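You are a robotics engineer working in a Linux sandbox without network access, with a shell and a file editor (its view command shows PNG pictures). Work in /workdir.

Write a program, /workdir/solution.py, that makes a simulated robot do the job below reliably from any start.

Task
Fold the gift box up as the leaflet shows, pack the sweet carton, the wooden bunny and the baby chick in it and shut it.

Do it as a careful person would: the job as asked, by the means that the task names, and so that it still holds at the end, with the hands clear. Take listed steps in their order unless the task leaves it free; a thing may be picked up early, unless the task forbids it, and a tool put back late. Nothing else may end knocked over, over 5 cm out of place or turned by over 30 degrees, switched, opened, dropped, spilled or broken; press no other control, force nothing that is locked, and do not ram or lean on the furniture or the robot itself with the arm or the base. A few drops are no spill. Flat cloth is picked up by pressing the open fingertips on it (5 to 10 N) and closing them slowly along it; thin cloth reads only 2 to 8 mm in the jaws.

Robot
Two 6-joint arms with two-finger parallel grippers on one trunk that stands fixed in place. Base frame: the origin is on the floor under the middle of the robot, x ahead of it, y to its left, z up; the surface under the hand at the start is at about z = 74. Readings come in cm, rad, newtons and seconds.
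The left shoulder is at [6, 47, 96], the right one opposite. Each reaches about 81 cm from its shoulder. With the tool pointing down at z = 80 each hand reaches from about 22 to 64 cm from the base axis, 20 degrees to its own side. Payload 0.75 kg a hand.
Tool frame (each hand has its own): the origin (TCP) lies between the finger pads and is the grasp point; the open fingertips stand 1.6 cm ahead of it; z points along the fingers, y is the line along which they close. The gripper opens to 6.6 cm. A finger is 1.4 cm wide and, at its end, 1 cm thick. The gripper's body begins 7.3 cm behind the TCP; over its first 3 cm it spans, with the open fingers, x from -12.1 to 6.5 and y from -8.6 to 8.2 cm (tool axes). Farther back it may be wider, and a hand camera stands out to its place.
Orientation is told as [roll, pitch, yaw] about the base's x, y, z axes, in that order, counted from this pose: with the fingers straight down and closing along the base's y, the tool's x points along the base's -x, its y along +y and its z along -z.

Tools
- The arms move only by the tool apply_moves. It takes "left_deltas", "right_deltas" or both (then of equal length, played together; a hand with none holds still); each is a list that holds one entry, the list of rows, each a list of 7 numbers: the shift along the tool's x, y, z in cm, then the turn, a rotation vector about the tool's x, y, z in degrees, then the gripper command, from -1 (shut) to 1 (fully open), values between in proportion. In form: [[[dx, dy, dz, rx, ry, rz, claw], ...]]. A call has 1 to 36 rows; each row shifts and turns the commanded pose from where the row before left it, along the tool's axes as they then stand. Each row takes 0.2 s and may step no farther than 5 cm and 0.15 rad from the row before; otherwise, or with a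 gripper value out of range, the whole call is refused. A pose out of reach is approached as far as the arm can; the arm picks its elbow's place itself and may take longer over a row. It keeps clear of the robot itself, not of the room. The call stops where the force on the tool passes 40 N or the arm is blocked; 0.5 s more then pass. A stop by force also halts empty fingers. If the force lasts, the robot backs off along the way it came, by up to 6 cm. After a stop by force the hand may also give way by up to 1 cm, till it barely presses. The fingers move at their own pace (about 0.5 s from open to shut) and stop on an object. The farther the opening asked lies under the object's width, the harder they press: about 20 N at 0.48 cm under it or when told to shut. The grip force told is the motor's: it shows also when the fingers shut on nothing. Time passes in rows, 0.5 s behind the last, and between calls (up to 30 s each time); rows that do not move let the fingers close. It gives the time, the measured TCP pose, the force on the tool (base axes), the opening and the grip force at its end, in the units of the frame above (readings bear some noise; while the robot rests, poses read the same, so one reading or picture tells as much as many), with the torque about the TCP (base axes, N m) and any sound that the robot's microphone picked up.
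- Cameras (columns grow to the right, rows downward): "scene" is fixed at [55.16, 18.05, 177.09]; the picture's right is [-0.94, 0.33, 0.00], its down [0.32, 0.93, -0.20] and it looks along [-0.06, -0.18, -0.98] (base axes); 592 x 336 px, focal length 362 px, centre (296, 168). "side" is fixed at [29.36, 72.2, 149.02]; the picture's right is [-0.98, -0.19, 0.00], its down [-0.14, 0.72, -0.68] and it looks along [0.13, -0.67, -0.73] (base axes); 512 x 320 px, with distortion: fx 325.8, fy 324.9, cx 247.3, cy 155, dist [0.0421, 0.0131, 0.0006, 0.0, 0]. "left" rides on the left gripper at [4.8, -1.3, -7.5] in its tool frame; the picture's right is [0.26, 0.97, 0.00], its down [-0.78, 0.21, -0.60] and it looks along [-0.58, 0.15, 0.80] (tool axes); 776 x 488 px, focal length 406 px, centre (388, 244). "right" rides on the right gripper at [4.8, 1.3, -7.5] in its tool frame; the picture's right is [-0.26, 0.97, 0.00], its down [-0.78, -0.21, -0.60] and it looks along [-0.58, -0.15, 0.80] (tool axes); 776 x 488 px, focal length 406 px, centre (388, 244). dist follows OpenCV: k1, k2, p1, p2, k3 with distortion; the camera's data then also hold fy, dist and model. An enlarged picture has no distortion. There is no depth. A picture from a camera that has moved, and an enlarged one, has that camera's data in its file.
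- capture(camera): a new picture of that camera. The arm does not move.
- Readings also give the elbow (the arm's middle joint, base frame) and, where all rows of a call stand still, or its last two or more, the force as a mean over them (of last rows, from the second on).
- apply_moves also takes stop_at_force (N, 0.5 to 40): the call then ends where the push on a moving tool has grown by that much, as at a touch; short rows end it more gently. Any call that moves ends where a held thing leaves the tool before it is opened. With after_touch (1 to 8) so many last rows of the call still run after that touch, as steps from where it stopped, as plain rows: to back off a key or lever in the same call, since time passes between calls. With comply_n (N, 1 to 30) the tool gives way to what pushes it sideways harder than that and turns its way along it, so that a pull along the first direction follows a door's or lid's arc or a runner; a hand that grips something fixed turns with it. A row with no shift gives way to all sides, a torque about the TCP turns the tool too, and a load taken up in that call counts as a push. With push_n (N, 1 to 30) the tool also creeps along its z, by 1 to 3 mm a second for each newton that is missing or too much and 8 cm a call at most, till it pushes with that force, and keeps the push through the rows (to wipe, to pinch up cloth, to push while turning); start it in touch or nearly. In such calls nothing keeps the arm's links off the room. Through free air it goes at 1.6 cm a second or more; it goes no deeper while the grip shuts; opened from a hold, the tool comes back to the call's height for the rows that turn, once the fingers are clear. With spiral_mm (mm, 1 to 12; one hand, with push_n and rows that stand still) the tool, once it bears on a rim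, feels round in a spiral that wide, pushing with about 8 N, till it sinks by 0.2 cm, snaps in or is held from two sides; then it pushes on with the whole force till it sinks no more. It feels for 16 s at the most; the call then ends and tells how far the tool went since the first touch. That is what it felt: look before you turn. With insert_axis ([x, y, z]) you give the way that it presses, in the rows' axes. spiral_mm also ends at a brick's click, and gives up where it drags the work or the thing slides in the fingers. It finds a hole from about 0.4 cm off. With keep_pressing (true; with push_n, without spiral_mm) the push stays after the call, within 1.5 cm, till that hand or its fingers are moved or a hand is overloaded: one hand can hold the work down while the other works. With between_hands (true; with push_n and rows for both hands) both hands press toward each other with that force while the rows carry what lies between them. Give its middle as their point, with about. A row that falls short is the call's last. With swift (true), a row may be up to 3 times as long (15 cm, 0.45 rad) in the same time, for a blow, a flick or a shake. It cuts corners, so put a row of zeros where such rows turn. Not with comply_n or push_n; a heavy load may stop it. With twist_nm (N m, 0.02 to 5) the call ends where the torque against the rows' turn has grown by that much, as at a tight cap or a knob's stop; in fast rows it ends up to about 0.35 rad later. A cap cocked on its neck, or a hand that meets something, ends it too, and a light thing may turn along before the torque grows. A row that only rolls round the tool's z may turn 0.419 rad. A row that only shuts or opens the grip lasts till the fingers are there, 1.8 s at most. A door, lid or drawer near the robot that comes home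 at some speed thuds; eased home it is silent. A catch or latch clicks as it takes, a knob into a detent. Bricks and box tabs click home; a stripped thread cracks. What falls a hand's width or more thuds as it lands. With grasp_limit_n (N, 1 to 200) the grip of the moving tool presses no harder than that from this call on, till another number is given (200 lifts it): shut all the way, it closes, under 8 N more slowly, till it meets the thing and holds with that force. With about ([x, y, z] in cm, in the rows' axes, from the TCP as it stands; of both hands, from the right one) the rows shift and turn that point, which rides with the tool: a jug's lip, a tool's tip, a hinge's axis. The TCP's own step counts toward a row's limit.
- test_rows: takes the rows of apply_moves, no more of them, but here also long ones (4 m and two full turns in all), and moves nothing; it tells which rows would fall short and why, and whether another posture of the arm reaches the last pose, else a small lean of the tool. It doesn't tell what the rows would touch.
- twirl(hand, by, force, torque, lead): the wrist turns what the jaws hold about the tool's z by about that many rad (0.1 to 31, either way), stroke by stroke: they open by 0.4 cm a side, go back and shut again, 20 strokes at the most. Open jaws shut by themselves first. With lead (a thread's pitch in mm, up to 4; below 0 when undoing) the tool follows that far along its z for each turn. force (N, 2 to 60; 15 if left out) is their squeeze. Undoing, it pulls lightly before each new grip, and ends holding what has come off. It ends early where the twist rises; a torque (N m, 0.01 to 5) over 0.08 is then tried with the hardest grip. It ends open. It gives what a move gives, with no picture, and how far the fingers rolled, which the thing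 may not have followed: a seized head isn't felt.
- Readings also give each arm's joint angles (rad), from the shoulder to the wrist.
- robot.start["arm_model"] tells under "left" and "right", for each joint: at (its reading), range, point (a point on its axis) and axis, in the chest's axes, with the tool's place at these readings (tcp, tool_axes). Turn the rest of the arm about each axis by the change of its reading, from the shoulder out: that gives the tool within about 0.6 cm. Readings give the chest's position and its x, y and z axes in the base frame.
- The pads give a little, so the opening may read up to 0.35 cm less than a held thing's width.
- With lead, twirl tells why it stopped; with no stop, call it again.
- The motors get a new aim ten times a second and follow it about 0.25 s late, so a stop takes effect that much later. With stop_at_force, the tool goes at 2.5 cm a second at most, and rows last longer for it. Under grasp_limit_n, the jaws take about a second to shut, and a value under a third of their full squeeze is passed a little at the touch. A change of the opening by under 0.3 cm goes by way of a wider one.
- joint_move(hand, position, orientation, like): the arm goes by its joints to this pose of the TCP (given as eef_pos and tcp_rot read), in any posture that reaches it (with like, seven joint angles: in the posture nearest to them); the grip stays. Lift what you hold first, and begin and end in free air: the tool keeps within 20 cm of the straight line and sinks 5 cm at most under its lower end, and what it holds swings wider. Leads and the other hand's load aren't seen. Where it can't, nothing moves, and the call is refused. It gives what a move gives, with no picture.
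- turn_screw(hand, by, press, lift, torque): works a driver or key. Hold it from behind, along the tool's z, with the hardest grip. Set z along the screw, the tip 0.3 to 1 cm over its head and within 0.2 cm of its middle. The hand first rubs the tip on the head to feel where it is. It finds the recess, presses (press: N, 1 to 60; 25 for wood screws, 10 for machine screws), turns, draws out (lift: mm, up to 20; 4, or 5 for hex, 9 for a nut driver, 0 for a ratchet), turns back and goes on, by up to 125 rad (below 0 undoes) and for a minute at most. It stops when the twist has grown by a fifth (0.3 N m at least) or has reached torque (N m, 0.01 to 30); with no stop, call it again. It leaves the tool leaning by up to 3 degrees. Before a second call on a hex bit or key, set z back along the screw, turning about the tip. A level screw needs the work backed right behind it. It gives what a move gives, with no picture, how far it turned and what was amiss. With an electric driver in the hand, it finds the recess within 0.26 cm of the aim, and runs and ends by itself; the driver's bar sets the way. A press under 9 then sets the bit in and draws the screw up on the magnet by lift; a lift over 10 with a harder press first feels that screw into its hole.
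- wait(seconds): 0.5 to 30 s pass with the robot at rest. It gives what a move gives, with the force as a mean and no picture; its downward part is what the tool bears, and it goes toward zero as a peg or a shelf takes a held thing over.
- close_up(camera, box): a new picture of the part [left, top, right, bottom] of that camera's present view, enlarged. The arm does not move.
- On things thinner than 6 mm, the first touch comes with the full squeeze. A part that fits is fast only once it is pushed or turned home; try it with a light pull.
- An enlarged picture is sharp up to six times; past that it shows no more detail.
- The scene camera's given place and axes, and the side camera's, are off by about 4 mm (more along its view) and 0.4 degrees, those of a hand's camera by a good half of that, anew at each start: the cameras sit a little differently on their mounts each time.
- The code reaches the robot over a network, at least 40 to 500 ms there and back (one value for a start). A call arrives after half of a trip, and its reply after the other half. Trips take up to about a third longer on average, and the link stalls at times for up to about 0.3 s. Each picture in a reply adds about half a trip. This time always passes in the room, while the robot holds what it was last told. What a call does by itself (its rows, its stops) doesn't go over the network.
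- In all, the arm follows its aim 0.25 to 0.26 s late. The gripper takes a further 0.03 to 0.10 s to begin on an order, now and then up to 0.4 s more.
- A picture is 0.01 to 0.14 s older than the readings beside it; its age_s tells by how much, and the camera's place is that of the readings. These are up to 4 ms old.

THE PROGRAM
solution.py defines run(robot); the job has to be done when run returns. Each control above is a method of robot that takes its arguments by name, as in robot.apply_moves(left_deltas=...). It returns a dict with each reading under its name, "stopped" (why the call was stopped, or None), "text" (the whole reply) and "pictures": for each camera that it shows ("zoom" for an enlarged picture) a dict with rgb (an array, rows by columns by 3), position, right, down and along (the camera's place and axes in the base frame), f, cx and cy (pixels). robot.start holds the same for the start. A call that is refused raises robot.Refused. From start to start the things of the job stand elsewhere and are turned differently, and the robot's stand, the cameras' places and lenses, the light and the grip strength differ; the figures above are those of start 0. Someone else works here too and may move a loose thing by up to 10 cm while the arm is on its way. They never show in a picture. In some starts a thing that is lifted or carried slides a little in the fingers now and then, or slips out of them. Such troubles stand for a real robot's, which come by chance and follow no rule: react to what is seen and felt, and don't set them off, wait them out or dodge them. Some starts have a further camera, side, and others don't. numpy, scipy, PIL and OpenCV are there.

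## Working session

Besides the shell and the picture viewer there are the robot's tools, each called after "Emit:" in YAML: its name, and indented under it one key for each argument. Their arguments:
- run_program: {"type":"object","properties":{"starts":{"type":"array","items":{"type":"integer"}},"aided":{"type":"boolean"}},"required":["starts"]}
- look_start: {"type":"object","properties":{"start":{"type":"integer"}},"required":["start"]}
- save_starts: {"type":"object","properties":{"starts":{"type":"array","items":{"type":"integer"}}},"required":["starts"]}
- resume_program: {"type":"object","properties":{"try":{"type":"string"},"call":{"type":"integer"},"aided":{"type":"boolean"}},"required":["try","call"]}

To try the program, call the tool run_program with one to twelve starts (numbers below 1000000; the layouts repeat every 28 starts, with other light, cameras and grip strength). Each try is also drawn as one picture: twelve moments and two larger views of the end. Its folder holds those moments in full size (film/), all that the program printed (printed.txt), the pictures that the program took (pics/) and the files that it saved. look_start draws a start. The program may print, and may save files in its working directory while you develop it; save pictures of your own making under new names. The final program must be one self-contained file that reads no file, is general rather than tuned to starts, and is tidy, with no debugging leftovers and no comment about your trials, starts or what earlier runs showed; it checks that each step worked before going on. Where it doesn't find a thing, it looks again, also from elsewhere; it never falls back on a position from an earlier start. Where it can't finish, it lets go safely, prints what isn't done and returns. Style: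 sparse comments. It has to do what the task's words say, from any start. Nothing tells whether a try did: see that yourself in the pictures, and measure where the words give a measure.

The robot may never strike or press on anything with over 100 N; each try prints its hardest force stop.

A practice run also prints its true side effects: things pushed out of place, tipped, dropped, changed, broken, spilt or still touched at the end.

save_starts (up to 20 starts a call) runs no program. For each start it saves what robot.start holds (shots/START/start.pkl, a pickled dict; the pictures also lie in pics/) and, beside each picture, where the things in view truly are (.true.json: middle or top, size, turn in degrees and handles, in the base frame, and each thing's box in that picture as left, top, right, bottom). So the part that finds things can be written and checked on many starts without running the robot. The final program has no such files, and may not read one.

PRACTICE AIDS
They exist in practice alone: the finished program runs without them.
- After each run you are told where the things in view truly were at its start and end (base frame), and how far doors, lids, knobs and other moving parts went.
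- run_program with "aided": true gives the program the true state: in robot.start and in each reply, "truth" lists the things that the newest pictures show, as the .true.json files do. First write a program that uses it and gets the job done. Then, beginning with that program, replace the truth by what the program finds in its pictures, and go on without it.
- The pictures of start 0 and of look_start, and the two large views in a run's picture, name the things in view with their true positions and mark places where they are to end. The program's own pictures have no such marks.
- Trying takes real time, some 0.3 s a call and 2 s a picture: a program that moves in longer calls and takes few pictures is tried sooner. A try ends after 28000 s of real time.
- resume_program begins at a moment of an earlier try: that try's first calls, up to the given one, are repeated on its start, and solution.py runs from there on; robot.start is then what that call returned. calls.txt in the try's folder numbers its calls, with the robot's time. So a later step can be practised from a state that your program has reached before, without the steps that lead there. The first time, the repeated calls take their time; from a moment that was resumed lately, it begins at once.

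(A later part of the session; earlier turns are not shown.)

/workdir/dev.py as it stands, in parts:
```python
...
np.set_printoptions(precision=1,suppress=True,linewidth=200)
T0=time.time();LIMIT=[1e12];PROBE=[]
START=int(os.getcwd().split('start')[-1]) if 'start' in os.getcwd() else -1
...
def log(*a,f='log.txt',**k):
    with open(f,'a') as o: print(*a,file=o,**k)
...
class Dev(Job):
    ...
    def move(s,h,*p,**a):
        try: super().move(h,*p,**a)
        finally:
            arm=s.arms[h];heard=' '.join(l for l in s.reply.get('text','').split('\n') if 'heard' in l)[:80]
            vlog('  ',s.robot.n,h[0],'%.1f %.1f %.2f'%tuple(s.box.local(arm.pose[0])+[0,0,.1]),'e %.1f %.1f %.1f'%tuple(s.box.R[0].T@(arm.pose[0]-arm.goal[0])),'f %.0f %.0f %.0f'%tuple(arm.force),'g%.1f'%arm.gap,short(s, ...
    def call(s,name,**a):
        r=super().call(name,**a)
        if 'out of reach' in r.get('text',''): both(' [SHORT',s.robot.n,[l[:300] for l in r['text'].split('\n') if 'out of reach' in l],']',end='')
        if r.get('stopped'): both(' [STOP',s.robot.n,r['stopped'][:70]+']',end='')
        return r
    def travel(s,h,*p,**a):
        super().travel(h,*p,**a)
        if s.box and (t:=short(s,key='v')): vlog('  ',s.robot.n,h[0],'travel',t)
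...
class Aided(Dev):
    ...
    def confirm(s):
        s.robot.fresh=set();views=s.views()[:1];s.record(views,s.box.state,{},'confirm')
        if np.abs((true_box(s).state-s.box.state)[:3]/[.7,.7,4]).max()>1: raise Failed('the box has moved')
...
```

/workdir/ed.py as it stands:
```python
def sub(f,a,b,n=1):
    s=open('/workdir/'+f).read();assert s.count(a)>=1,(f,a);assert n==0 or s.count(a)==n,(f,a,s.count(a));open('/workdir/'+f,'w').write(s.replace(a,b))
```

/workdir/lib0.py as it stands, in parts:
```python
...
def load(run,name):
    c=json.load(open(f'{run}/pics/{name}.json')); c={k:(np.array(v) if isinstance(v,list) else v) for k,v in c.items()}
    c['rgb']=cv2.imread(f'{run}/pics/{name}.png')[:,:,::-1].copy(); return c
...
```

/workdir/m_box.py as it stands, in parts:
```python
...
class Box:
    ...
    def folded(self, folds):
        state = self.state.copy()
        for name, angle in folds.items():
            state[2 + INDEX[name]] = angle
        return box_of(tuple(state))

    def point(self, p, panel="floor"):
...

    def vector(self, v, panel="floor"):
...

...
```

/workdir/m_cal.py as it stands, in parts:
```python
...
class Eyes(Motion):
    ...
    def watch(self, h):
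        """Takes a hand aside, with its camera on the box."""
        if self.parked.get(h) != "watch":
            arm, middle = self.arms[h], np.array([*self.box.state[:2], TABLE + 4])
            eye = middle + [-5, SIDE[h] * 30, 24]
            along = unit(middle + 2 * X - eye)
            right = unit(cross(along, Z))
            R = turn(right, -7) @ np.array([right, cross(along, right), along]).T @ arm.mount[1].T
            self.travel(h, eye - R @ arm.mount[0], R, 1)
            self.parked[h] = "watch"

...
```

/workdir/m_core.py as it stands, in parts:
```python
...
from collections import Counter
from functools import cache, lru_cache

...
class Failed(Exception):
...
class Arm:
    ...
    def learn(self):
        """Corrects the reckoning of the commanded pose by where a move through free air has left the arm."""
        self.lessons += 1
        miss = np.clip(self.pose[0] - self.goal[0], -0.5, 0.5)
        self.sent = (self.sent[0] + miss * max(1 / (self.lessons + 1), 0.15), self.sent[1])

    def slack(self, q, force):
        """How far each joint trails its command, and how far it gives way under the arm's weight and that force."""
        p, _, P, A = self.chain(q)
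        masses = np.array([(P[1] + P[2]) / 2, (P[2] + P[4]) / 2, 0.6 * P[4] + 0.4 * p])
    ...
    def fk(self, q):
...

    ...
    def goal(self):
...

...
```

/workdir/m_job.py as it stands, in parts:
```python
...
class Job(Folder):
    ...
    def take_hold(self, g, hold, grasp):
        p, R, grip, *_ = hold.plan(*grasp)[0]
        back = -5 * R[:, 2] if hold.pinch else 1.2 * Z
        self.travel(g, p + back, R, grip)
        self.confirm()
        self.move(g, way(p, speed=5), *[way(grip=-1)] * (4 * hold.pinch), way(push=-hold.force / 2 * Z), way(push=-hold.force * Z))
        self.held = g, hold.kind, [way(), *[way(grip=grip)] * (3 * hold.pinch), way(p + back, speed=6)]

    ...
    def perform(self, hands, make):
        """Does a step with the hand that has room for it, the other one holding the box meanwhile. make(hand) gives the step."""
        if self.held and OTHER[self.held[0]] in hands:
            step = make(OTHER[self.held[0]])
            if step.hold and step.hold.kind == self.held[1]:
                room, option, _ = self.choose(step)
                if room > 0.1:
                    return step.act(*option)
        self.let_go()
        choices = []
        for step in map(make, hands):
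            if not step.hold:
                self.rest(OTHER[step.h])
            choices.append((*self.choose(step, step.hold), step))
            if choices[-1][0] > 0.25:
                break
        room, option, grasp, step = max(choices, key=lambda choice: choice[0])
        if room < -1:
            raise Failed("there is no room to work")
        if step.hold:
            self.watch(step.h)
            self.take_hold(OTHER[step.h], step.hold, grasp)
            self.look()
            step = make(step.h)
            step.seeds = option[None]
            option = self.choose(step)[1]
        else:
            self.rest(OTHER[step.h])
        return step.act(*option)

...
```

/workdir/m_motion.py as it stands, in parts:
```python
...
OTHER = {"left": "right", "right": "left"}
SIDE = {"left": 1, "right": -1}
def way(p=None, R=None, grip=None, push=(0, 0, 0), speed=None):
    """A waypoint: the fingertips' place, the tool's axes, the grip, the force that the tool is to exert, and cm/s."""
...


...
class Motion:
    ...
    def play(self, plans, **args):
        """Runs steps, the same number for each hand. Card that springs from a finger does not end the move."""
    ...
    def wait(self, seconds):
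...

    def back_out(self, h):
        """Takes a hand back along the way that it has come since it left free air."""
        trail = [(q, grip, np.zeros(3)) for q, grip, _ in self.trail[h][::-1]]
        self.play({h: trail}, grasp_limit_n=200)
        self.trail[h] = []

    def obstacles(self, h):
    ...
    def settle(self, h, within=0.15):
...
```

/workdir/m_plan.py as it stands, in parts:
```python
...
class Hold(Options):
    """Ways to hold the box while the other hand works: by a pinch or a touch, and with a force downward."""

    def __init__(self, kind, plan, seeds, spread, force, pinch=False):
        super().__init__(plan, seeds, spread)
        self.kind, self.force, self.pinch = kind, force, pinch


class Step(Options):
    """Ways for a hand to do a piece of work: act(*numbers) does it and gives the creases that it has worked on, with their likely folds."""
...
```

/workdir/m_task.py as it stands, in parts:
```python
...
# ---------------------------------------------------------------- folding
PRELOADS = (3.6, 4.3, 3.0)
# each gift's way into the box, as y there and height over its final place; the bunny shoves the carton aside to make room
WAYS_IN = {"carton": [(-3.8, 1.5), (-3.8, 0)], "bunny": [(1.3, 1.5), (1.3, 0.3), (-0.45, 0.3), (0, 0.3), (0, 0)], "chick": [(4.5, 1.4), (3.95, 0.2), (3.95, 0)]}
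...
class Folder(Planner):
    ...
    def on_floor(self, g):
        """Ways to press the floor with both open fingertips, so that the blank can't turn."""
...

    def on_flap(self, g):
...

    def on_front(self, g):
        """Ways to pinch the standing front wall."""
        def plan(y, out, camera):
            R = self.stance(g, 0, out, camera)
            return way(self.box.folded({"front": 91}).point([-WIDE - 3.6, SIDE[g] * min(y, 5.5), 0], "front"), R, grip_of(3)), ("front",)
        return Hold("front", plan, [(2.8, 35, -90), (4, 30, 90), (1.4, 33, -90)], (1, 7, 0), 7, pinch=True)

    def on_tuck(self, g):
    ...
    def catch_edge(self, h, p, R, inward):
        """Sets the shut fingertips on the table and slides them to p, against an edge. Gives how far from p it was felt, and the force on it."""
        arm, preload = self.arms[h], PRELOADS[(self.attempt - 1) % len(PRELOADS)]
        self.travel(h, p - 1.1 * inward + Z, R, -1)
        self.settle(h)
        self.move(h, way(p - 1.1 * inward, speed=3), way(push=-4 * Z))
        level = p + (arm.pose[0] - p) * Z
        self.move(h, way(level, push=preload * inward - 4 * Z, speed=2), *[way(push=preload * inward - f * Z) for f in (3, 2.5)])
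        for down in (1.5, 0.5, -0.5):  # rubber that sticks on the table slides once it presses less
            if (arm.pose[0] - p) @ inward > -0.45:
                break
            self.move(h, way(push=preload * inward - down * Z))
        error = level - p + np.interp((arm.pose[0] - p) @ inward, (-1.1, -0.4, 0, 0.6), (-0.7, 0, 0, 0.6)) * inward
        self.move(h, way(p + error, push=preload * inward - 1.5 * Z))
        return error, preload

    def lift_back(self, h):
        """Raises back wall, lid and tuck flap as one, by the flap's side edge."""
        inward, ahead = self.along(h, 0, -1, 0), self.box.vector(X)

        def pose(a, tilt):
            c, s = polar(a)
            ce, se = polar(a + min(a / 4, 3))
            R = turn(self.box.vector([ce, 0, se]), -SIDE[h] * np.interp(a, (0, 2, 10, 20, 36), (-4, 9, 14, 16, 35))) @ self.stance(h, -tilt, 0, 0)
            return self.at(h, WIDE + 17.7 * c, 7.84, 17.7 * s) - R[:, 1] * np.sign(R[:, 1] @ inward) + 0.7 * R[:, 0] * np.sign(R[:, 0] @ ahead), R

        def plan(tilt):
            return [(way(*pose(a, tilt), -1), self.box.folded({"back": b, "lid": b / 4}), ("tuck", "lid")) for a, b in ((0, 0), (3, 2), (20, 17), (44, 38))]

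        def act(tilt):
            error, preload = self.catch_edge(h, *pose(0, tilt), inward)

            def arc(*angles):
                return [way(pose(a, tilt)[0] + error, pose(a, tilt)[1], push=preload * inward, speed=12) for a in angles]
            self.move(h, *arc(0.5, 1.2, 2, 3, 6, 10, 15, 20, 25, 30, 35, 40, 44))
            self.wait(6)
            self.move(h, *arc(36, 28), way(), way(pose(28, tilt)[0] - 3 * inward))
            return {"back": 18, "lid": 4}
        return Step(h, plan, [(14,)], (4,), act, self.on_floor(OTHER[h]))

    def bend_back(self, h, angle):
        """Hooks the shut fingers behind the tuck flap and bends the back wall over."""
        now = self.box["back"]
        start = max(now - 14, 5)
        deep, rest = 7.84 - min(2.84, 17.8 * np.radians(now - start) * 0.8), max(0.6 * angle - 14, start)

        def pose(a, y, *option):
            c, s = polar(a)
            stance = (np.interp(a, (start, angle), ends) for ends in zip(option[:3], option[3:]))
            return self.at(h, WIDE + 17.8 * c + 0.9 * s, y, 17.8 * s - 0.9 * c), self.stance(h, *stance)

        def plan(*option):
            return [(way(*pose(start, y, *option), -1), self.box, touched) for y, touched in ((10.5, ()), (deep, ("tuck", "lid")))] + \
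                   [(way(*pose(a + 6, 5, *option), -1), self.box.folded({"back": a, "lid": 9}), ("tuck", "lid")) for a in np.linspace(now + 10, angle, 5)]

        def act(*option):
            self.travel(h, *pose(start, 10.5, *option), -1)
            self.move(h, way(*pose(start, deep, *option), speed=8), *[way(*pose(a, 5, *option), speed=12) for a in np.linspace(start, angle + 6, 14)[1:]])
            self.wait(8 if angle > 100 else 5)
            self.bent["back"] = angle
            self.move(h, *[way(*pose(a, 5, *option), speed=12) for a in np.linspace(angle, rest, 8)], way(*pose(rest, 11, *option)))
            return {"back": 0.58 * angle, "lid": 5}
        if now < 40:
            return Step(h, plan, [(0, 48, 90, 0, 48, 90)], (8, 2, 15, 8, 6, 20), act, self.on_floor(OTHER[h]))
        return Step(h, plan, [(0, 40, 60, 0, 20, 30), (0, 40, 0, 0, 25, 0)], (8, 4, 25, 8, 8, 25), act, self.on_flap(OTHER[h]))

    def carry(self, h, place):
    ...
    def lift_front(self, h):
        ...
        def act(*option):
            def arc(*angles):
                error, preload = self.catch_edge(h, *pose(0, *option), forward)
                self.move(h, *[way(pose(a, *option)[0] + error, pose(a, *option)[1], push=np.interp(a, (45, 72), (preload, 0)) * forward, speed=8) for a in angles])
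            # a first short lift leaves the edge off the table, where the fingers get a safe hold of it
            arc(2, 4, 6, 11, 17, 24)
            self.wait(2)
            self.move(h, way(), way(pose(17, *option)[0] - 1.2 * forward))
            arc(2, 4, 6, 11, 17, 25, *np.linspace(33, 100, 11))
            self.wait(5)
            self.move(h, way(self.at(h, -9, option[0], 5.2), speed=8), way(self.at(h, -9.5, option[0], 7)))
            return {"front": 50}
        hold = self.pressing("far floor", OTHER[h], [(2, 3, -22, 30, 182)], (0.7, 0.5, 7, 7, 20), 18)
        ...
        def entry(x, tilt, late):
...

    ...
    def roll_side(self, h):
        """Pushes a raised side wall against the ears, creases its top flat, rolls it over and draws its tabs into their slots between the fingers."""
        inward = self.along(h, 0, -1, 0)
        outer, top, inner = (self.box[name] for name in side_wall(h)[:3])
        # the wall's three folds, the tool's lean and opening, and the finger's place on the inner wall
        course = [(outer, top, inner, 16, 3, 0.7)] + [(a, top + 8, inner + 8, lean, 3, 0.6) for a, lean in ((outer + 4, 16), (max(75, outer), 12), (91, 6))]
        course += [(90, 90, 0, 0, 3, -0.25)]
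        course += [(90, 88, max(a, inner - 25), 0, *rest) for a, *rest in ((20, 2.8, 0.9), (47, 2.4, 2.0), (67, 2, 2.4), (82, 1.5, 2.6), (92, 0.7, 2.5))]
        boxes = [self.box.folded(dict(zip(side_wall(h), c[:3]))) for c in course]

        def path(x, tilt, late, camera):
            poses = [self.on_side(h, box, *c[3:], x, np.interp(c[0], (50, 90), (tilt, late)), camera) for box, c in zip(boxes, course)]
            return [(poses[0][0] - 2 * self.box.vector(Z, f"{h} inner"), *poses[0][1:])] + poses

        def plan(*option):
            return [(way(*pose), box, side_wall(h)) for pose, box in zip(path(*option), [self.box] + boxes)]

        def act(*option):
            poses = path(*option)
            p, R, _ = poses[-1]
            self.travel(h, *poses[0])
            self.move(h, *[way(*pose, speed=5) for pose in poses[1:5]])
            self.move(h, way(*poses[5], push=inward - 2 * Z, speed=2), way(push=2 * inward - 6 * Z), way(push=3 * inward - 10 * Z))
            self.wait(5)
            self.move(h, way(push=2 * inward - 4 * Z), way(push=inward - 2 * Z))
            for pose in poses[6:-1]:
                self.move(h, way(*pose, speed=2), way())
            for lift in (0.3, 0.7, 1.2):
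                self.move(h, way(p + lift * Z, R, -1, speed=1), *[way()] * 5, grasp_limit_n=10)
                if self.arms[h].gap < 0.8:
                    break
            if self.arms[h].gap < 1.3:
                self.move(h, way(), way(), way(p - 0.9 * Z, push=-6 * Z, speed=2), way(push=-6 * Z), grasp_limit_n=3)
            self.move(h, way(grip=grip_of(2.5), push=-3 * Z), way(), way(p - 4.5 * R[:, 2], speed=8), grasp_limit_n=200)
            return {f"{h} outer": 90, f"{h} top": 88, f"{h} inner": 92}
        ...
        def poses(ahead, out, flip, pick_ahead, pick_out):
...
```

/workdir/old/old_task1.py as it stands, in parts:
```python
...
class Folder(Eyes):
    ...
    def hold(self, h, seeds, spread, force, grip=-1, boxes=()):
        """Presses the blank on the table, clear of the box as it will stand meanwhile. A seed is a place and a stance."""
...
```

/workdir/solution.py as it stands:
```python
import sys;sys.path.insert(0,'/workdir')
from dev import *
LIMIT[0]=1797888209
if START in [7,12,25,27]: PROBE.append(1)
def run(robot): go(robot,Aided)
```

```bash
cd /workdir; grep -n "def " old/m_task.py | tr '\n' ' '; awk '/def lift_side/{f=1} /def click_side/{f=0} f' old/m_task.py; cat runs/057_start5/solution.py; awk '/lift the right side/{f=1} f' runs/066_start5/verbose.txt | head -24 | cut -c1-200
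```

```text
9:def rim_stance(p, inward, edge, tilt, lean, camera): 19:    def st(self, tag, h=None): 27:    def heard(self): 30:    def look(self, **guess): 39:    def shot(self, *cams): 43:    def pressing(self, g, seeds, spread, grip=-1, limit=6.5): 45:        def plan(x, y, *stance): 50:    def on_flap(self, g): 53:    def on_front(self, g, angle): 55:        def plan(y, out, camera): 60:    def on_tuck(self, g, box=None): 64:        def plan(out, aside, camera): 70:    def prepare(self, h, work, hold=None, force=0): 85:    def unhold(self, h): 89:    def catch_edge(self, h, p, R, inward): 104:    def on_floor(self, g): 107:    def lift_back(self, h): 111:        def pose(a, tilt): 117:        def plan(tilt): 123:        def arc(angles): 129:    def bend_back(self, h, angle): 134:        def pose(a, y, *option): 139:        def plan(*option): 153:    def carry(self, h, x, y, yaw): 158:        def pose(box, out, aside, back=0.0): 170:    def lift_front(self, h, test=False): 173:        def pose(a, aside, tilt, lean, camera): 179:        def plan(*option): 186:        def arc(angles, speed): 197:    def bend_front(self, h, angle): 200:        def pose(a, aside, *stance): 205:        def plan(*option): 213:    def fold_ear(self, h, wall, angle): 217:        def pose(a, *option): 223:        def plan(*option): 232:    def square_back(self, h): 237:        def pose(box, tilt, camera, back=0): 247:    def rolled(self, h, outer, over): 251:    def lift_side(self, h): 255:        def pose(a, x, tilt): 259:        def plan(*option): 268:    def on_side(self, h, box, lean, gap, reach, x, tilt): 277:    def over(self, h, box=None): 280:    def raise_side(self, h): 286:        def entry(x, tilt, late): 292:        def course(x, tilt, late): 296:        def plan(*option): 303:    def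 roll_side(self, h): 314:        def path(x, tilt, late): 319:        def see(tag): self.st(tag, h); self.picture(h); self.st(''); log(' g', arm.gap, end='') 333:    def click_side(self, h): 335:        def pose(x, *stance): 344:    def pack(self, name): 350:        def poses(ahead, out, flip, pick_ahead, pick_out): 357:        def plan(*option): 367:        def tell(tag): T=self.robot.truth; self.picture('scene'); log('\n   ', tag, arm.gap, *[(*T[n]["centre"][:2], T[n]["yaw"]) for n in ('gift box', 'sweet carton', 'wooden bunny', 'baby chick')], end='') 375:    def fold_tuck(self, h, angle): 379:        def bent(a): 382:        def pose(box, slant, camera, back=0.0): 388:        def plan(*option): 398:    def fold_wing(self, h, angle): 402:        def pose(a, *option): 408:        def plan(*option): 417:    def behind(self, g): 419:        def plan(y, height, *stance): 424:    def shut_lid(self, h): 430:        def path(y, out, first, last, camera):     def lift_side(self, h):
        """Bends a side flap's free end up by its edge."""
        inward, edge = self.along(h, 0, -1, 0), -self.box.vector(X)

        def pose(a, x, tilt):
            c, s = polar(a)
            return rim_stance(self.at(h, x, 15.4 + 5.98 * c, 5.98 * s), inward, edge, np.interp(a, (2, 20), (7, tilt)), np.interp(a, (0, 9, 33), (-1, 12, 25)), -1)

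        def plan(*option):
            return [(way(*pose(a, *option), -1), self.rolled(h, 0, a), (f"{h} inner",)) for a in (0, 20, 33, 62)]
        option = self.prepare(h, Options(plan, [(0, 0)], (0.4, 5)), self.on_front(OTHER[h], 91), 8)
        error = self.catch_edge(h, *pose(0, *option), inward)
        arc = [way(pose(a, *option)[0] + error, pose(a, *option)[1], push=-PRELOAD * self.along(h, 0, *polar(a)), speed=8) for a in (2, 5, 9, 19, 33, 48, 62)]
        self.move(h, *arc); self.picture('scene'); self.st('62', h)
        self.call("wait", seconds=4)
        self.move(h, way(*pose(45, *option), speed=8), way(pose(30, *option)[0] - 3 * inward)); self.st('off', h)

    def on_side(self, h, box, lean, gap, reach, x, tilt):
        """The pose with the inner finger on the back of a side wall's free end, that far from its crease."""
        inward, inner = self.along(h, 0, -1, 0), f"{h} inner"
        R = turn(cross(inward, Z), lean) @ self.stance(h, -tilt, 0, 0)
        n, out = -box.vector(Z, inner), -R[:, 1] * np.sign(R[:, 1] @ inward)
        under = (5.8 - reach) * np.tan(np.radians(np.clip(90 - lean - box[f"{h} outer"] - self.over(h, box), 0, 35)))
        p = box.point([x, SIDE[h] * (INNER_AT + reach), 0], inner) + n * (0.1 + under + bear(R, n, -1)) + (0.5 + gap / 2) * out
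        return p, R, grip_of(gap)

    def over(self, h, box=None):
        return sum((box or self.box)[f"{h} {part}"] for part in ("top", "inner"))

    def raise_side(self, h):
        """Gets under a side wall's lifted end and pushes the wall up against the ears."""
        inward, over = self.along(h, 0, -1, 0), self.over(h)
        wall = tuple(f"{h} {part}" for part in ("outer", "top", "inner", "front ear", "back ear"))
        boxes = [self.rolled(h, *a) for a in ((10, over + 28), (24, max(over + 28, 54)), (44, 63), (66, 68), (89, 80), (62, 62), (40, 36))]

        def entry(x, tilt, late):
            R = self.on_side(h, self.box, 28, 0, 0, x, tilt)[1]
            edges = [self.rolled(h, 0, over + a).point([x, SIDE[h] * 21.4, 0], f"{h} inner") for a in (0, 10, 22)]
            under = R[:, 2] * min(edges[0][2] - TABLE - 0.65, 1.6) / -R[2, 2] - R[:, 1] * np.sign(R[:, 1] @ inward) + 0.3 * inward
            return [way(edges[0] + under - 1.8 * inward, R, -1)] + [way(edge + under, speed=4) for edge in edges]

        def course(x, tilt, late):
            return [way(*self.on_side(h, box, lean, 0, reach, x, np.interp(box[f"{h} outer"], (0, 90), (tilt, late))), speed=6)
                    for box, lean, reach in zip(boxes, (28, 26, 22, 20, 20, 20, 22), (3.6, 3, 2.8, 2.6, 2.6, 2.6, 2.6))]

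        def plan(*option):
            return [(entry(*option)[0], self.box, wall)] + [(point, box, wall) for point, box in zip(course(*option), boxes)]
        option = self.prepare(h, Options(plan, [(0, 0, 28)], (0.4, 5, 4)), self.on_front(OTHER[h], 91), 8)
        self.travel(h, *entry(*option)[0][:3])
        self.move(h, *entry(*option), *course(*option)[:5], *[way()] * 15); self.picture(h); self.st('up', h)
        self.move(h, *course(*option)[5:]); self.st('off', h)

    def roll_side(self, h):
        """Rolls a raised side wall over the ears and draws its tabs into their slots between the fingers."""
        arm, outer, over = self.arms[h], self.box[f"{h} outer"], self.over(h)
        wall = tuple(f"{h} {part}" for part in ("outer", "top", "inner", "front ear", "back ear"))
        # the outer wall's and the rolled-over part's angles, the tool's lean and opening, and the finger's place on the inner wall
        course = [(outer, over, 16, 3, 1.2), (outer + 4, over + 16, 16, 3, 1.2), (75, over + 18, 14, 3, 1.2), (91, over + 20, 12, 3, 1.3)]
        course += [c for c in [(90, 110, 8, 2.8, 1.6), (90, 135, 4, 2.4, 2.0), (90, 155, 2, 2, 2.4)] if c[1] > over + 25] + [(90, 170, 0, 1.5, 2.6), (90, 180, 0, 0.7, 2.5)]
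        if over > 75:
            course[:4] = [(a, over + b, 20, 2.3, 1.8) for a, b in ((outer, 0), (outer + 4, 4), (80, 6), (91, 10))]
        boxes = [self.box] + [self.rolled(h, *c[:2]).folded({"lid": -5}) for c in course[1:]]

        def path(x, tilt, late):
            poses = [self.on_side(h, box, *c[2:], x, np.interp(c[0], (50, 90), (tilt, late))) for box, c in zip(boxes, course)]
            return [(poses[0][0] - 2 * self.box.vector(Z, f"{h} inner"), *poses[0][1:])] + poses
        work = Options(lambda *o: [(way(*pose), box, wall) for pose, box in zip(path(*o), [self.box] + boxes)], [(0.8, 20, 31)], (0.3, 6, 2))
        poses = path(*self.prepare(h, work, self.on_front(OTHER[h], 91), 8))
        def see(tag): self.st(tag, h); self.picture(h); self.st(''); log(' g', arm.gap, end='')
        self.travel(h, *poses[0])
        self.move(h, *[way(*pose, speed=5) for pose in poses[1:5]]); see('stop')
        for pose, c in zip(poses[5:-1], course[4:]):
            self.move(h, way(*pose, speed=2), way(), way()); see(str(c[1]))
        p, R, _ = poses[-1]
        self.call("wait", seconds=3)
        for lift in (0.3, 0.7, 1.2):
            self.move(h, way(p + lift * Z, R, -1, speed=1), *[way()] * 5, grasp_limit_n=10); see('pinch')
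            if arm.gap < 0.8:
                break
        self.move(h, way(), way(), way(p - 0.9 * Z, push=-6 * Z, speed=2), way(push=-6 * Z), grasp_limit_n=3); see('slide')
        self.move(h, way(grip=grip_of(2.5), push=-3 * Z), way(), way(p - 4.5 * R[:, 2], speed=8), grasp_limit_n=200); see('off')

import sys; sys.path.insert(0,'/workdir')
from m_task import *
@wrap
def run(robot,H):
    M=H['M']=restore(robot,'056_start5/ck_247.pkl',Folder)
    M.look();M.st('start')
    for h in HANDS[:1]:
        for i in range(3):
            if M.over(h)>15: break
            M.lift_side(h);M.look(**{h+'_inner':20});M.st('look')
        M.raise_side(h);M.look(**{h+'_inner':35,h+'_top':15,h+'_outer':50});M.st('look');ckpt(M)
        for i in range(2):
            M.roll_side(h);M.look(**{h+'_inner':90,h+'_top':90,h+'_outer':90});M.st('look')
            if M.over(h)>170: break
        else: return
        M.click_side(h)
        M.unhold(OTHER[h]);M.park('left');M.park('right');M.look();M.st('end');ckpt(M)
292 681s cpu52 lift the right side:
   chose right 2.1 [0. 0.] []
   295 r 0.6 -23.9 -0.03 e -0.1 -0.2 -0.2 f -1 0 7 g0.0  
   296 r 0.5 -22.1 -0.01 e -0.2 0.2 0.0 f -2 -7 3 g0.0  
   297 r 0.5 -22.1 -0.01 e -0.2 0.0 0.0 f -3 -8 4 g0.0  
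   298 r 1.1 -18.4 4.87 e 0.4 -0.1 0.2 f -1 -4 4 g0.0 RT8 RI56 box(42.6 8.5 -4) 
   300 r 0.7 -24.4 2.63 e -0.0 0.1 0.0 f 3 2 -2 g0.0 RT-0 RI24 
 -> RI24 box(42.6 8.5 -5)

305 705s cpu53 raise the right side:
   chose right 1.2 [ 0.  0. 28.] []
   309 r 0.3 -6.6 7.49 e 0.3 0.2 0.3 f -1 -3 2 g0.0 Ba87 RO84 RT12 RI74 
   310 r 0.1 -15.6 6.58 e 0.1 -0.0 -0.0 f 2 4 -1 g0.0 RO42 RT1 RI42 
   311 r travel RO44
 -> Li12 RO44 RI42

315 727s cpu53 roll the right side in:
   chose right 0.2 [ 0.8 19.8 29.6] []
   318 r 3.6 -12.1 6.80 e 2.8 -2.5 -0.3 f 1 -4 3 g3.0 Ba84 RO65 RT8 RI61 box(43.9 9.6 -3) 
   319 r 0.7 -8.6 6.35 e -0.1 0.1 0.3 f -3 -4 3 g3.0 Li12 RFE90 RO90 RT12 RI90 box(42.9 8.6 -5) 
   320 r 0.9 -8.2 5.37 e 0.1 0.2 0.3 f -3 -4 2 g2.6 RO85 RT10 RI115 
   321 r 0.9 -8.2 4.57 e 0.1 0.2 0.4 f -2 -4 2 g2.2 Li9 RO89 RI134 
   322 r 0.9 -8.2 4.38 e 0.1 0.5 0.7 f -1 -1 4 g1.5 RT16 RI138 
   324 r 0.7 -8.8 4.28 e -0.1 0.0 0.4 f 2 4 -0 g0.6 RT46 RI130 
```

```bash
cd /workdir; for s in 0 3 21 47 50 15 25 33; do echo == $s; awk '/lift the back wall/{f=1} /raise the back/{f=0} f' runs/067_start$s/verbose.txt | grep -E "^   [0-9]+ l |chose left [0-9.-]+ \[[0-9. ]+\] \[\]" | grep -v travel | cut -c1-90; done; sed -n 55,62p runs/067_start30/calls.txt | cut -c1-300; python3 -c "
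import pickle
c=pickle.load(open('runs/067_start30/calls.pkl','rb'));print(type(c),len(c));print(str(c[57])[:600])
c=pickle.load(open('runs/067_start30/moves.pkl','rb'));print(type(c),len(c));print(str(c)[:600])"
```

```text
== 0
   chose left 1.2 [15.] []
   54 l 23.8 9.8 0.13 e 0.1 -0.1 -0.1 f -3 1 5 g0.0  
   55 l 23.7 8.7 0.14 e 0.0 -0.1 0.0 f -3 6 3 g0.0  
   56 l 23.7 8.7 0.14 e 0.0 -0.0 0.0 f -5 6 4 g0.0  
   57 l 18.9 6.8 12.19 e -0.3 -1.6 0.2 f 5 -1 -1 g0.0 Ba2 
   59 l 21.9 11.6 8.13 e -0.0 -0.0 -0.0 f 5 -1 -2 g0.0  
   chose left 1.0 [14.] []
   70 l 23.8 10.0 0.13 e 0.0 0.1 -0.1 f -2 0 7 g0.0  
   71 l 23.6 8.9 0.12 e -0.1 0.1 -0.0 f -4 7 4 g0.0  
   72 l 23.7 8.9 0.15 e -0.0 0.0 0.0 f -5 7 2 g0.0  
   73 l 18.9 7.5 12.08 e -0.2 -1.0 0.1 f 6 0 -3 g0.0 Ba40 Li10 box(37.2 21.0 -8 z74.3 t1) 
   75 l 22.1 11.8 8.17 e 0.2 0.1 0.0 f 5 -0 -2 g0.0 Ba14 Li-0 
== 3
   chose left 0.3 [37.4] []
   56 l 23.6 9.8 0.51 e 0.0 -0.1 0.0 f -3 3 6 g0.0  
   57 l 23.5 8.8 0.49 e -0.1 -0.0 -0.0 f -3 9 5 g0.0  
   58 l 23.4 8.4 0.53 e -0.2 -0.3 0.0 f -2 5 3 g0.0  
   59 l 18.4 7.2 12.50 e -0.7 -1.4 0.1 f 4 -2 -2 g0.0  
   61 l 21.9 11.9 8.54 e 0.1 0.1 0.2 f 5 -3 -2 g0.0  
   chose left 0.2 [37.4] []
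   69 l 23.6 9.8 0.51 e -0.0 -0.1 0.0 f -2 3 5 g0.0  
   70 l 23.6 8.7 0.49 e -0.0 -0.1 -0.0 f -4 9 6 g0.0  
   71 l 23.6 8.6 0.50 e -0.0 -0.1 -0.0 f 0 5 2 g0.0  
   72 l 18.1 6.7 12.58 e -1.0 -1.7 0.2 f 5 -3 -2 g0.0 Ba4 Li-2 
   74 l 21.7 11.9 8.32 e -0.1 0.1 -0.0 f 4 -3 -3 g0.0  
   chose left 0.2 [37.5] []
   82 l 23.6 9.9 0.51 e -0.0 0.0 0.0 f -2 2 5 g0.0  
   83 l 23.7 9.2 0.50 e 0.1 0.4 -0.0 f -4 8 7 g0.0  
   84 l 23.5 8.8 0.49 e -0.1 -0.1 -0.0 f -3 7 4 g0.0  
   85 l 18.8 8.3 12.24 e -0.3 -0.3 -0.1 f 5 -1 -3 g0.0 Ba37 Li11 
   87 l 21.8 11.9 8.41 e -0.0 0.2 0.0 f 4 -4 -2 g0.0 Ba11 box(32.0 2.5 -17) 
== 21
   chose left 1.1 [14.1] []
   55 l 23.6 10.0 0.27 e -0.1 0.1 0.0 f -3 1 11 g0.0  
   56 l 23.8 9.4 0.25 e 0.1 0.6 -0.0 f -4 8 6 g0.0  
   57 l 23.8 8.8 0.23 e 0.1 0.0 -0.0 f -3 6 4 g0.0  
   58 l 23.8 8.8 0.23 e 0.1 0.0 -0.0 f -4 6 2 g0.0  
   59 l 18.9 7.0 12.41 e -0.2 -1.4 0.3 f 5 -2 -1 g0.0  
   61 l 21.9 11.7 8.08 e -0.0 0.1 -0.0 f 6 -2 -2 g0.0  
   chose left 1.1 [14.] []
   71 l 23.7 9.9 0.26 e -0.0 -0.0 0.0 f -7 4 9 g0.0  
   72 l 23.7 8.8 0.23 e -0.1 0.0 -0.0 f -1 5 3 g0.0  
   73 l 23.7 8.8 0.23 e -0.0 -0.0 -0.0 f -4 8 5 g0.0  
   74 l 18.7 6.6 12.33 e -0.4 -1.9 0.2 f 5 -2 -1 g0.0 box(34.1 17.4 -13) 
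   76 l 21.8 11.8 7.91 e -0.1 0.1 -0.2 f 5 -2 -2 g0.0  
   chose left 1.0 [14.] []
   84 l 23.6 10.0 0.26 e -0.2 0.1 0.0 f -2 2 9 g0.0  
   85 l 23.6 9.0 0.24 e -0.1 0.1 -0.0 f -3 6 5 g0.0  
   86 l 23.6 8.9 0.24 e -0.1 0.1 -0.0 f -5 8 3 g0.0  
   87 l 18.8 7.3 12.23 e -0.3 -1.2 0.1 f 6 -2 -1 g0.0 Ba6 Li-2 
   89 l 21.8 11.8 8.10 e -0.0 0.1 -0.0 f 6 -2 -1 g0.0  
   chose left 1.0 [14.] []
   100 l 23.5 10.1 0.27 e -0.2 0.2 0.0 f -4 2 10 g0.0  
   101 l 23.6 8.9 0.23 e -0.1 0.1 -0.0 f -5 5 6 g0.0  
   102 l 23.6 8.9 0.22 e -0.1 0.0 -0.0 f -6 8 6 g0.0  
   103 l 19.0 7.7 11.97 e -0.2 -0.7 -0.2 f 5 1 -2 g0.0 Ba40 Li9 
   105 l 22.0 11.7 8.24 e 0.2 0.0 0.1 f 6 -1 -2 g0.0 Ba15 Li-0 
== 47
   chose left 1.9 [14.] []
   54 l 23.7 9.9 0.16 e 0.0 0.0 -0.1 f -5 2 5 g0.0  
   55 l 23.5 8.7 0.19 e -0.3 -0.1 0.0 f -4 5 4 g0.0  
   56 l 23.5 8.6 0.17 e -0.2 -0.1 0.0 f -9 8 5 g0.0  
   57 l 18.9 7.7 12.44 e -0.3 -0.6 0.4 f 2 -1 -2 g0.0  
   59 l 22.0 11.6 8.16 e 0.1 -0.0 0.0 f 5 -1 -2 g0.0  
   chose left 1.9 [14.] []
   70 l 23.8 10.1 0.18 e 0.1 0.2 -0.1 f -2 0 5 g0.0  
   71 l 23.3 8.5 0.18 e -0.4 -0.3 0.0 f -6 6 2 g0.0  
   72 l 23.4 8.4 0.19 e -0.4 -0.1 0.0 f -8 7 2 g0.0  
   73 l 18.8 7.3 12.53 e -0.4 -0.8 0.5 f 2 -0 -3 g0.0 Ba4 Li-2 
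   75 l 22.0 11.7 8.10 e 0.2 0.1 -0.0 f 4 -2 -2 g0.0  
   chose left 1.9 [14.] []
   85 l 23.7 9.8 0.18 e -0.1 -0.1 -0.1 f -2 1 4 g0.0  
   86 l 23.7 8.7 0.19 e 0.0 -0.1 0.0 f -5 5 4 g0.0  
   87 l 23.7 8.7 0.19 e 0.0 -0.0 0.0 f -6 6 3 g0.0  
   88 l 19.2 8.3 12.01 e 0.0 -0.0 -0.1 f 3 1 -2 g0.0 Ba37 Li10 
   90 l 22.0 11.5 7.97 e 0.1 -0.1 -0.2 f 4 -1 -2 g0.0 Ba12 Li-1 box(33.6 10.7 21) 
== 50
   chose left 1.0 [21.9] []
   54 l 23.6 10.0 0.31 e -0.1 0.1 -0.0 f -5 2 7 g0.0  
   55 l 23.5 8.7 0.30 e -0.2 -0.1 -0.0 f -7 7 6 g0.0  
   56 l 23.5 8.7 0.30 e -0.2 -0.0 -0.0 f -10 8 5 g0.0  
   57 l 18.5 7.0 12.49 e -0.6 -1.3 0.3 f 5 -1 -2 g0.0  
   59 l 22.0 11.7 8.30 e 0.1 0.0 0.1 f 5 -1 -2 g0.0  
   chose left 0.9 [20.4] []
   70 l 23.7 9.9 0.31 e 0.0 -0.0 -0.0 f -2 2 6 g0.0  
   71 l 23.4 8.5 0.30 e -0.3 -0.3 -0.0 f -6 8 4 g0.0  
   72 l 23.4 8.5 0.30 e -0.3 -0.0 -0.0 f -9 9 4 g0.0  
   73 l 19.1 8.2 12.14 e 0.0 0.0 -0.0 f 5 3 -2 g0.0 Ba35 Li10 
   75 l 22.0 11.8 8.24 e 0.1 0.1 0.0 f 5 -2 -2 g0.0 Ba11 Li-2 
== 15
   chose left 1.9 [14.] []
   53 l 23.8 10.0 0.34 e 0.1 0.1 0.1 f -0 2 8 g0.0  
   54 l 23.6 8.5 0.34 e -0.1 -0.3 -0.0 f -2 4 2 g0.0  
   55 l 23.7 8.3 0.39 e -0.0 -0.2 0.0 f -4 4 2 g0.0  
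   56 l 18.8 7.3 12.43 e -0.3 -0.8 0.2 f 3 -1 -2 g0.0 box(30.4 15.3 14) 
   58 l 22.0 11.6 8.26 e 0.1 -0.1 0.1 f 4 -1 -2 g0.0  
   chose left 1.9 [14.] []
   66 l 23.7 9.9 0.31 e -0.1 0.0 0.1 f -0 1 12 g0.0  
   67 l 23.6 8.7 0.33 e -0.1 -0.1 0.0 f -4 6 2 g0.0  
   68 l 23.7 8.5 0.40 e 0.0 -0.2 0.1 f -4 5 1 g0.0  
   69 l 18.9 7.7 12.27 e -0.3 -0.6 0.1 f 4 0 -2 g0.0 Ba38 Li11 box(30.7 15.2 13) carton(18
   71 l 21.9 11.6 8.25 e 0.1 -0.1 0.1 f 4 -1 -2 g0.0 Ba13 Li-1 
== 25
   chose left 1.9 [15.6] []
   55 l 23.9 9.7 0.34 e 0.1 -0.2 0.1 f 0 0 2 g0.0  
   56 l 23.5 8.6 0.29 e -0.2 -0.2 -0.0 f -1 4 4 g0.0  
   57 l 23.6 8.4 0.41 e -0.1 -0.2 0.1 f -3 4 1 g0.0  
   58 l 18.8 7.5 12.44 e -0.4 -0.8 0.2 f 4 0 -2 g0.0  
   60 l 21.8 11.6 8.22 e -0.0 -0.1 0.1 f 4 -2 -2 g0.0  
   chose left 1.9 [14.] []
   69 l 23.7 9.9 0.27 e -0.1 -0.0 0.0 f -1 -1 7 g0.0  
   70 l 23.5 8.4 0.25 e -0.3 -0.4 -0.0 f -6 5 3 g0.0  
   71 l 23.6 8.1 0.32 e -0.1 -0.4 0.1 f -3 4 1 g0.0 Ba2 box(36.6 19.3 22) 
   72 l 18.8 7.5 12.25 e -0.3 -0.6 0.1 f 4 1 -3 g0.0 Ba38 Li11 
   74 l 21.9 11.7 8.16 e 0.0 0.0 0.0 f 4 -0 -2 g0.0 Ba13 Li-1 
== 33
   chose left 1.1 [22.5] []
   53 l 23.5 9.9 0.50 e -0.2 0.0 0.2 f -5 3 10 g0.0  
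   54 l 23.6 8.3 0.50 e -0.1 -0.5 -0.0 f 0 2 1 g0.0 box(35.1 7.8 2) 
   55 l 23.7 8.2 0.50 e -0.0 -0.1 0.0 f -4 7 1 g0.0  
   56 l 19.2 7.7 12.39 e 0.1 -0.2 0.0 f 4 1 -3 g0.0 Ba35 Li12 
   58 l 21.9 11.6 8.10 e 0.1 -0.1 -0.1 f 4 -3 -2 g0.0 Ba11 Li-2 box(35.4 7.7 0) 
55 119.7 s apply_moves
56 121.3 s apply_moves
57 122.3 s apply_moves
58 126.8 s apply_moves
59 133.4 s wait
60 135.4 s apply_moves
61 140.5 s apply_moves
62 140.6 s close_upTraceback (most recent call last):
  File "<string>", line 3, in <module>
    c=pickle.load(open('runs/067_start30/calls.pkl','rb'));print(type(c),len(c));print(str(c[57])[:600])
                  ~~~~^^^^^^^^^^^^^^^^^^^^^^^^^^^^^^^^^^^
FileNotFoundError: [Errno 2] No such file or directory: 'runs/067_start30/calls.pkl'
```

```bash
cd /workdir; cp m_task.py old/m_task_067.py; cat > e1.py <<'E'
from ed import sub
# roll
sub('m_task.py','''        course = [(outer, top, inner, 16, 3, 0.7)] + [(a, top + 8, inner + 8, lean, 3, 0.6) for a, lean in ((outer + 4, 16), (max(75, outer), 12), (91, 6))]
        course += [(90, 90, 0, 0, 3, -0.25)]
        course += [(90, 88, max(a, inner - 25), 0, *rest) for a, *rest in ((20, 2.8, 0.9), (47, 2.4, 2.0), (67, 2, 2.4), (82, 1.5, 2.6), (92, 0.7, 2.5))]
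''','''        course = [(outer, top, inner, 16, 3, 0.7)] + [(a, top + 8, inner + 8, lean, 3, 0.5) for a, lean in ((outer + 4, 16), (max(75, outer), 12), (91, 8))]
        bearing = 4 * (top + inner > 75)  # a wall that was rolled before is carried up by its ridge
        if bearing:
            course = [(a, top, 90 - top, 98 - a, 3, -0.1) for a in (outer, *np.linspace(outer, 91, 3))]
        course += [(90, 25, 65, 7, 3, -0.1)]
        course += [(90, 88, max(a, inner - 30), *rest) for a, *rest in ((22, 9, 2.8, 1.3), (47, 4, 2.4, 2.0), (67, 2, 2, 2.4), (82, 0, 1.5, 2.6), (92, 0, 0.7, 2.5))]
''')
sub('m_task.py','''            return [(poses[0][0] - 2 * self.box.vector(Z, f"{h} inner"), *poses[0][1:])] + poses
''','''            return [(poses[0][0] - 2 * boxes[0].vector(Z, f"{h} inner"), *poses[0][1:])] + poses
''')
sub('m_task.py','''            self.move(h, *[way(*pose, speed=5) for pose in poses[1:5]])
            self.move(h, way(*poses[5], push=inward - 2 * Z, speed=2), way(push=2 * inward - 6 * Z), way(push=3 * inward - 10 * Z))
            self.wait(5)
            self.move(h, way(push=2 * inward - 4 * Z), way(push=inward - 2 * Z))
            for pose in poses[6:-1]:
                self.move(h, way(*pose, speed=2), way())
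''','''            self.settle(h)
            self.move(h, way(*poses[1], speed=4), *[way(*pose, push=bearing * box.vector(Z, f"{h} inner"), speed=5) for pose, box in zip(poses[2:5], boxes[1:])])
            self.move(h, way(*poses[5], push=-(2 + bearing) * Z, speed=2), way(push=-8 * Z), way(push=2 * inward - 14 * Z), way(push=4 * inward - 20 * Z))
            self.wait(4)
            self.move(h, way(push=2 * inward - 12 * Z), way(push=inward - 5 * Z), way(push=inward - 2 * Z))
            for pose in poses[6:-1]:
                self.move(h, way(*pose, speed=2), way())
                if self.arms[h].pose[0][2] > pose[0][2] + 1.3:
                    raise Failed("the side wall does not go between the fingers")
''')
sub('m_task.py',"if self.arms[h].gap < 1.3:","if 0.3 < self.arms[h].gap < 1.3:")
# front
sub('m_task.py','''            self.move(h, way(), way(pose(17, *option)[0] - 1.2 * forward))
''','''            self.move(h, way(), way(pose(0, *option)[0] - 0.8 * forward + 1.5 * Z, pose(0, *option)[1]))
''')
# back
sub('m_task.py','''PRELOADS = (3.6, 4.3, 3.0)
''','''PRELOADS = (3.6, 4.4, 3.0)
''')
sub('m_task.py','''    def catch_edge(self, h, p, R, inward):''','''    def catch_edge(self, h, p, R, inward, more=0.0):''')
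sub('m_task.py','''PRELOADS[(self.attempt - 1) % len(PRELOADS)]''','''PRELOADS[(self.attempt - 1) % len(PRELOADS)] + more''')
sub('m_task.py','''            error, preload = self.catch_edge(h, *pose(0, tilt), inward)

            def arc(*angles):
                return [way(pose(a, tilt)[0] + error, pose(a, tilt)[1], push=preload * inward, speed=12) for a in angles]
            self.move(h, *arc(0.5, 1.2, 2, 3, 6, 10, 15, 20, 25, 30, 35, 40, 44))
            self.wait(6)
            self.move(h, *arc(36, 28), way(), way(pose(28, tilt)[0] - 3 * inward))
''','''            # a first short lift leaves the edge off the table, where the fingers get a safe hold of it
            for top, seconds in ((20, 2), (44, 6))[bool(self.box["back"] > 3):]:
                error, preload = self.catch_edge(h, *pose(0, tilt), inward, 0.8 * (top < 40))
                arc = [way(pose(a, tilt)[0] + error, pose(a, tilt)[1], push=preload * inward, speed=12) for a in (0.5, 1.2, 2, 3, 6, 10, 15, 20, 25, 30, 35, 40, 44) if a <= top]
                self.move(h, *arc)
                self.wait(seconds)
                self.move(h, *arc[-2:-5:-1], way(), way(arc[-4][0] - 2.5 * inward))
''')
sub('m_task.py','''act, self.on_floor(OTHER[h]))
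        return Step(h, plan, [(0, 40, 60''','''act, self.on_flap(OTHER[h]))
        return Step(h, plan, [(0, 40, 60''')
sub('m_task.py','''        return Hold("front", plan, [(2.8, 35, -90), (4, 30, 90), (1.4, 33, -90)], (1, 7, 0), 7, pinch=True)
''','''        now, upright = (box.point([-WIDE - 4.8, 0, 0], "front") for box in (self.box, self.box.folded({"front": 91})))
        return Hold("front", plan, [(2.8, 35, -90), (4, 30, 90), (1.4, 33, -90)], (1, 7, 0), 7, pinch=True, entry=now - upright)
''')
sub('m_plan.py','''by a pinch or a touch, and with a force downward."""

    def __init__(self, kind, plan, seeds, spread, force, pinch=False):
        super().__init__(plan, seeds, spread)
        self.kind, self.force, self.pinch = kind, force, pinch
''','''by a pinch or a touch, and with a force downward. The hold is taken at a shift of entry."""

    def __init__(self, kind, plan, seeds, spread, force, pinch=False, entry=0):
        super().__init__(plan, seeds, spread)
        self.kind, self.force, self.pinch, self.entry = kind, force, pinch, entry
''')
sub('m_job.py','''        self.travel(g, p + back, R, grip)
        self.confirm()
        self.move(g, way(p, speed=5), *[way(grip=-1)] * (4 * hold.pinch), way(push=-hold.force / 2 * Z), way(push=-hold.force * Z))
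''','''        self.travel(g, p + hold.entry + back, R, grip)
        self.settle(g, 0.3)
        self.confirm()
        self.move(g, way(p + hold.entry, speed=5), *[way(grip=-1)] * (4 * hold.pinch), way(p, push=-hold.force / 2 * Z), way(push=-hold.force * Z))
''')
sub('m_job.py',"if choices[-1][0] > 0.25:","if choices[-1][0] > 0.6:")
sub('m_cal.py','''            eye = middle + [-5, SIDE[h] * 30, 24]
''','''            eye = middle + [max(-5, 26 - middle[0]), SIDE[h] * 30, 24]
''')
sub('m_core.py','''        self.lessons += 1
        miss = np.clip(self.pose[0] - self.goal[0], -0.5, 0.5)
        self.sent = (self.sent[0] + miss * max(1 / (self.lessons + 1), 0.15), self.sent[1])
''','''        self.lessons += 1
        miss = self.pose[0] - self.goal[0]
        if np.linalg.norm(miss) > 0.9:
            self.sent = self.fk(self.q + self.lead - self.slack(self.q, np.zeros(3))[1])
        else:
            self.sent = (self.sent[0] + np.clip(miss, -0.5, 0.5) * max(1 / (self.lessons + 1), 0.15), self.sent[1])
''')
sub('m_motion.py','''        self.play({h: trail}, grasp_limit_n=200)
        self.trail[h] = []
''','''        for skipped in (0, 4, 12, max(len(trail) - 1, 0)):
            with suppress(Failed):
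                self.play({h: trail[skipped:] + trail[-1:] * 2}, grasp_limit_n=200)
                break
        self.trail[h] = []
''')
sub('m_core.py','from functools','from contextlib import suppress\nfrom functools')
sub('dev.py','''        if r.get('stopped'):''','''        for l in r.get('text','').split('\\n'):
            k=re.sub(r'[-\\d., ]+','',l)[:60]
            if k not in SEEN: SEEN.add(k);log(s.robot.n,l[:300],f='lines.txt')
        if r.get('stopped'):''')
sub('dev.py','T0=time.time();','SEEN=set();T0=time.time();')
E
python3 e1.py; cat fake.py; (timeout 200 python3 fake.py 5 > v/f5.txt 2>&1 &  timeout 200 python3 fake.py 2 > v/f2.txt 2>&1; wait); cut -c1-150 v/f5.txt v/f2.txt
```

```text
"""offline dry run: ideal robot and ideal folding. fake.py START..."""
import sys,os;sys.path.insert(0,'/workdir')
from dev import *
import dev,off
from lib0 import truth
dev.vlog=lambda *a,**k:None
class Fake(Job):
    T=0
    def call(s,name,**a):
        for k,v in a.items():
            if k.endswith('_deltas'):
                r=np.array(v[0]);assert len(r)<37 and np.linalg.norm(r[:,:3],axis=1).max()<5 and np.radians(np.linalg.norm(r[:,3:6],axis=1).max())<.15,r
        s.T+=a.get('seconds',.7)+.2*max([len(v[0]) for k,v in a.items() if k.endswith('_deltas')]+[0])
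        return {'stopped':None,'text':''}
    def play(s,plans,**a):
        super().play(plans,**a)
        for h in plans: s.arms[h].q=s.arms[h].q_goal.copy();s.arms[h].gap=3.3 if s.gift else .5
    gift=False
    def confirm(s): pass
    def aim(s,h,g): return np.zeros(3)
    def look(s,folds={}): s.box=s.box.folded(folds)
    def find_gifts(s): s.note({})
    def choose(s,work,hold=None,**k):
        r=super().choose(work,hold,**k);s.o+=' %s%.1f'%(work.h[0],r[0]);s.low=max(r[0],s.low)
        if r[0]<0 and r[0]>-2 and WHY: s.o+='['+off.explain(s,work.h,work.plan(*r[1]),hold and hold.plan(*r[2]))+']'
        return r
    def next_step(s):
        if s.o and (s.low<LOW or 'FAIL' in s.o or 'move' in s.o and 0): print('  ',s.o,s.box.state[:3] if 'move' in s.o else '',flush=True)
        t=super().next_step();s.o=t and t[0];s.low=-99;s.gift=t and 'pack' in t[0];return t
    def perform(s,*a):
        try: return super().perform(*a)
        except Failed as e: s.o+=' FAIL '+str(e);raise
WHY=True;LOW=0
for n in map(int,sys.argv[1:]):
    M=off.setup(n,True,Fake);M.room=M.things;M.o='';T=truth(n);t0=time.process_time()
    for name,(k,d) in {'carton':('sweet carton',0),'bunny':('wooden bunny',90),'chick':('baby chick',90)}.items():
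        g=find_gift(M.lens,name,M.level)
        if g is None and k in T: g=Gift(name,[*T[k]['centre'][:2],74.4],T[k]['yaw']+d)
        if g: M.gifts[name]=g
    for a in M.arms.values(): a.sent=a.fk(a.q)
    print(n,M.box.state[:3]);M.note({})
    try: M.work();print('   done',end='')
    except Failed as e: print('   END',e,end='')
    print(' sim %d cpu %d'%(M.T,time.process_time()-t0),flush=True)
5 [34.9  8.1  3. ]
   done sim 1015 cpu 29
2 [ 28.3   2.4 -25. ]
   done sim 1008 cpu 33
```

```bash
cd /workdir; mkdir -p snap && cp m_*.py dev.py off.py lib0.py fake.py snap/ && (nohup nice -n 19 python3 fake.py $(seq 0 27) > v/fall.txt 2>&1 &) ; ./mk Aided 66; cat solution.py
```

```text
import sys;sys.path.insert(0,'/workdir')
from dev import *
LIMIT[0]=1797891592
if START in []: PROBE.append(1)
def run(robot): go(robot,Aided)
```

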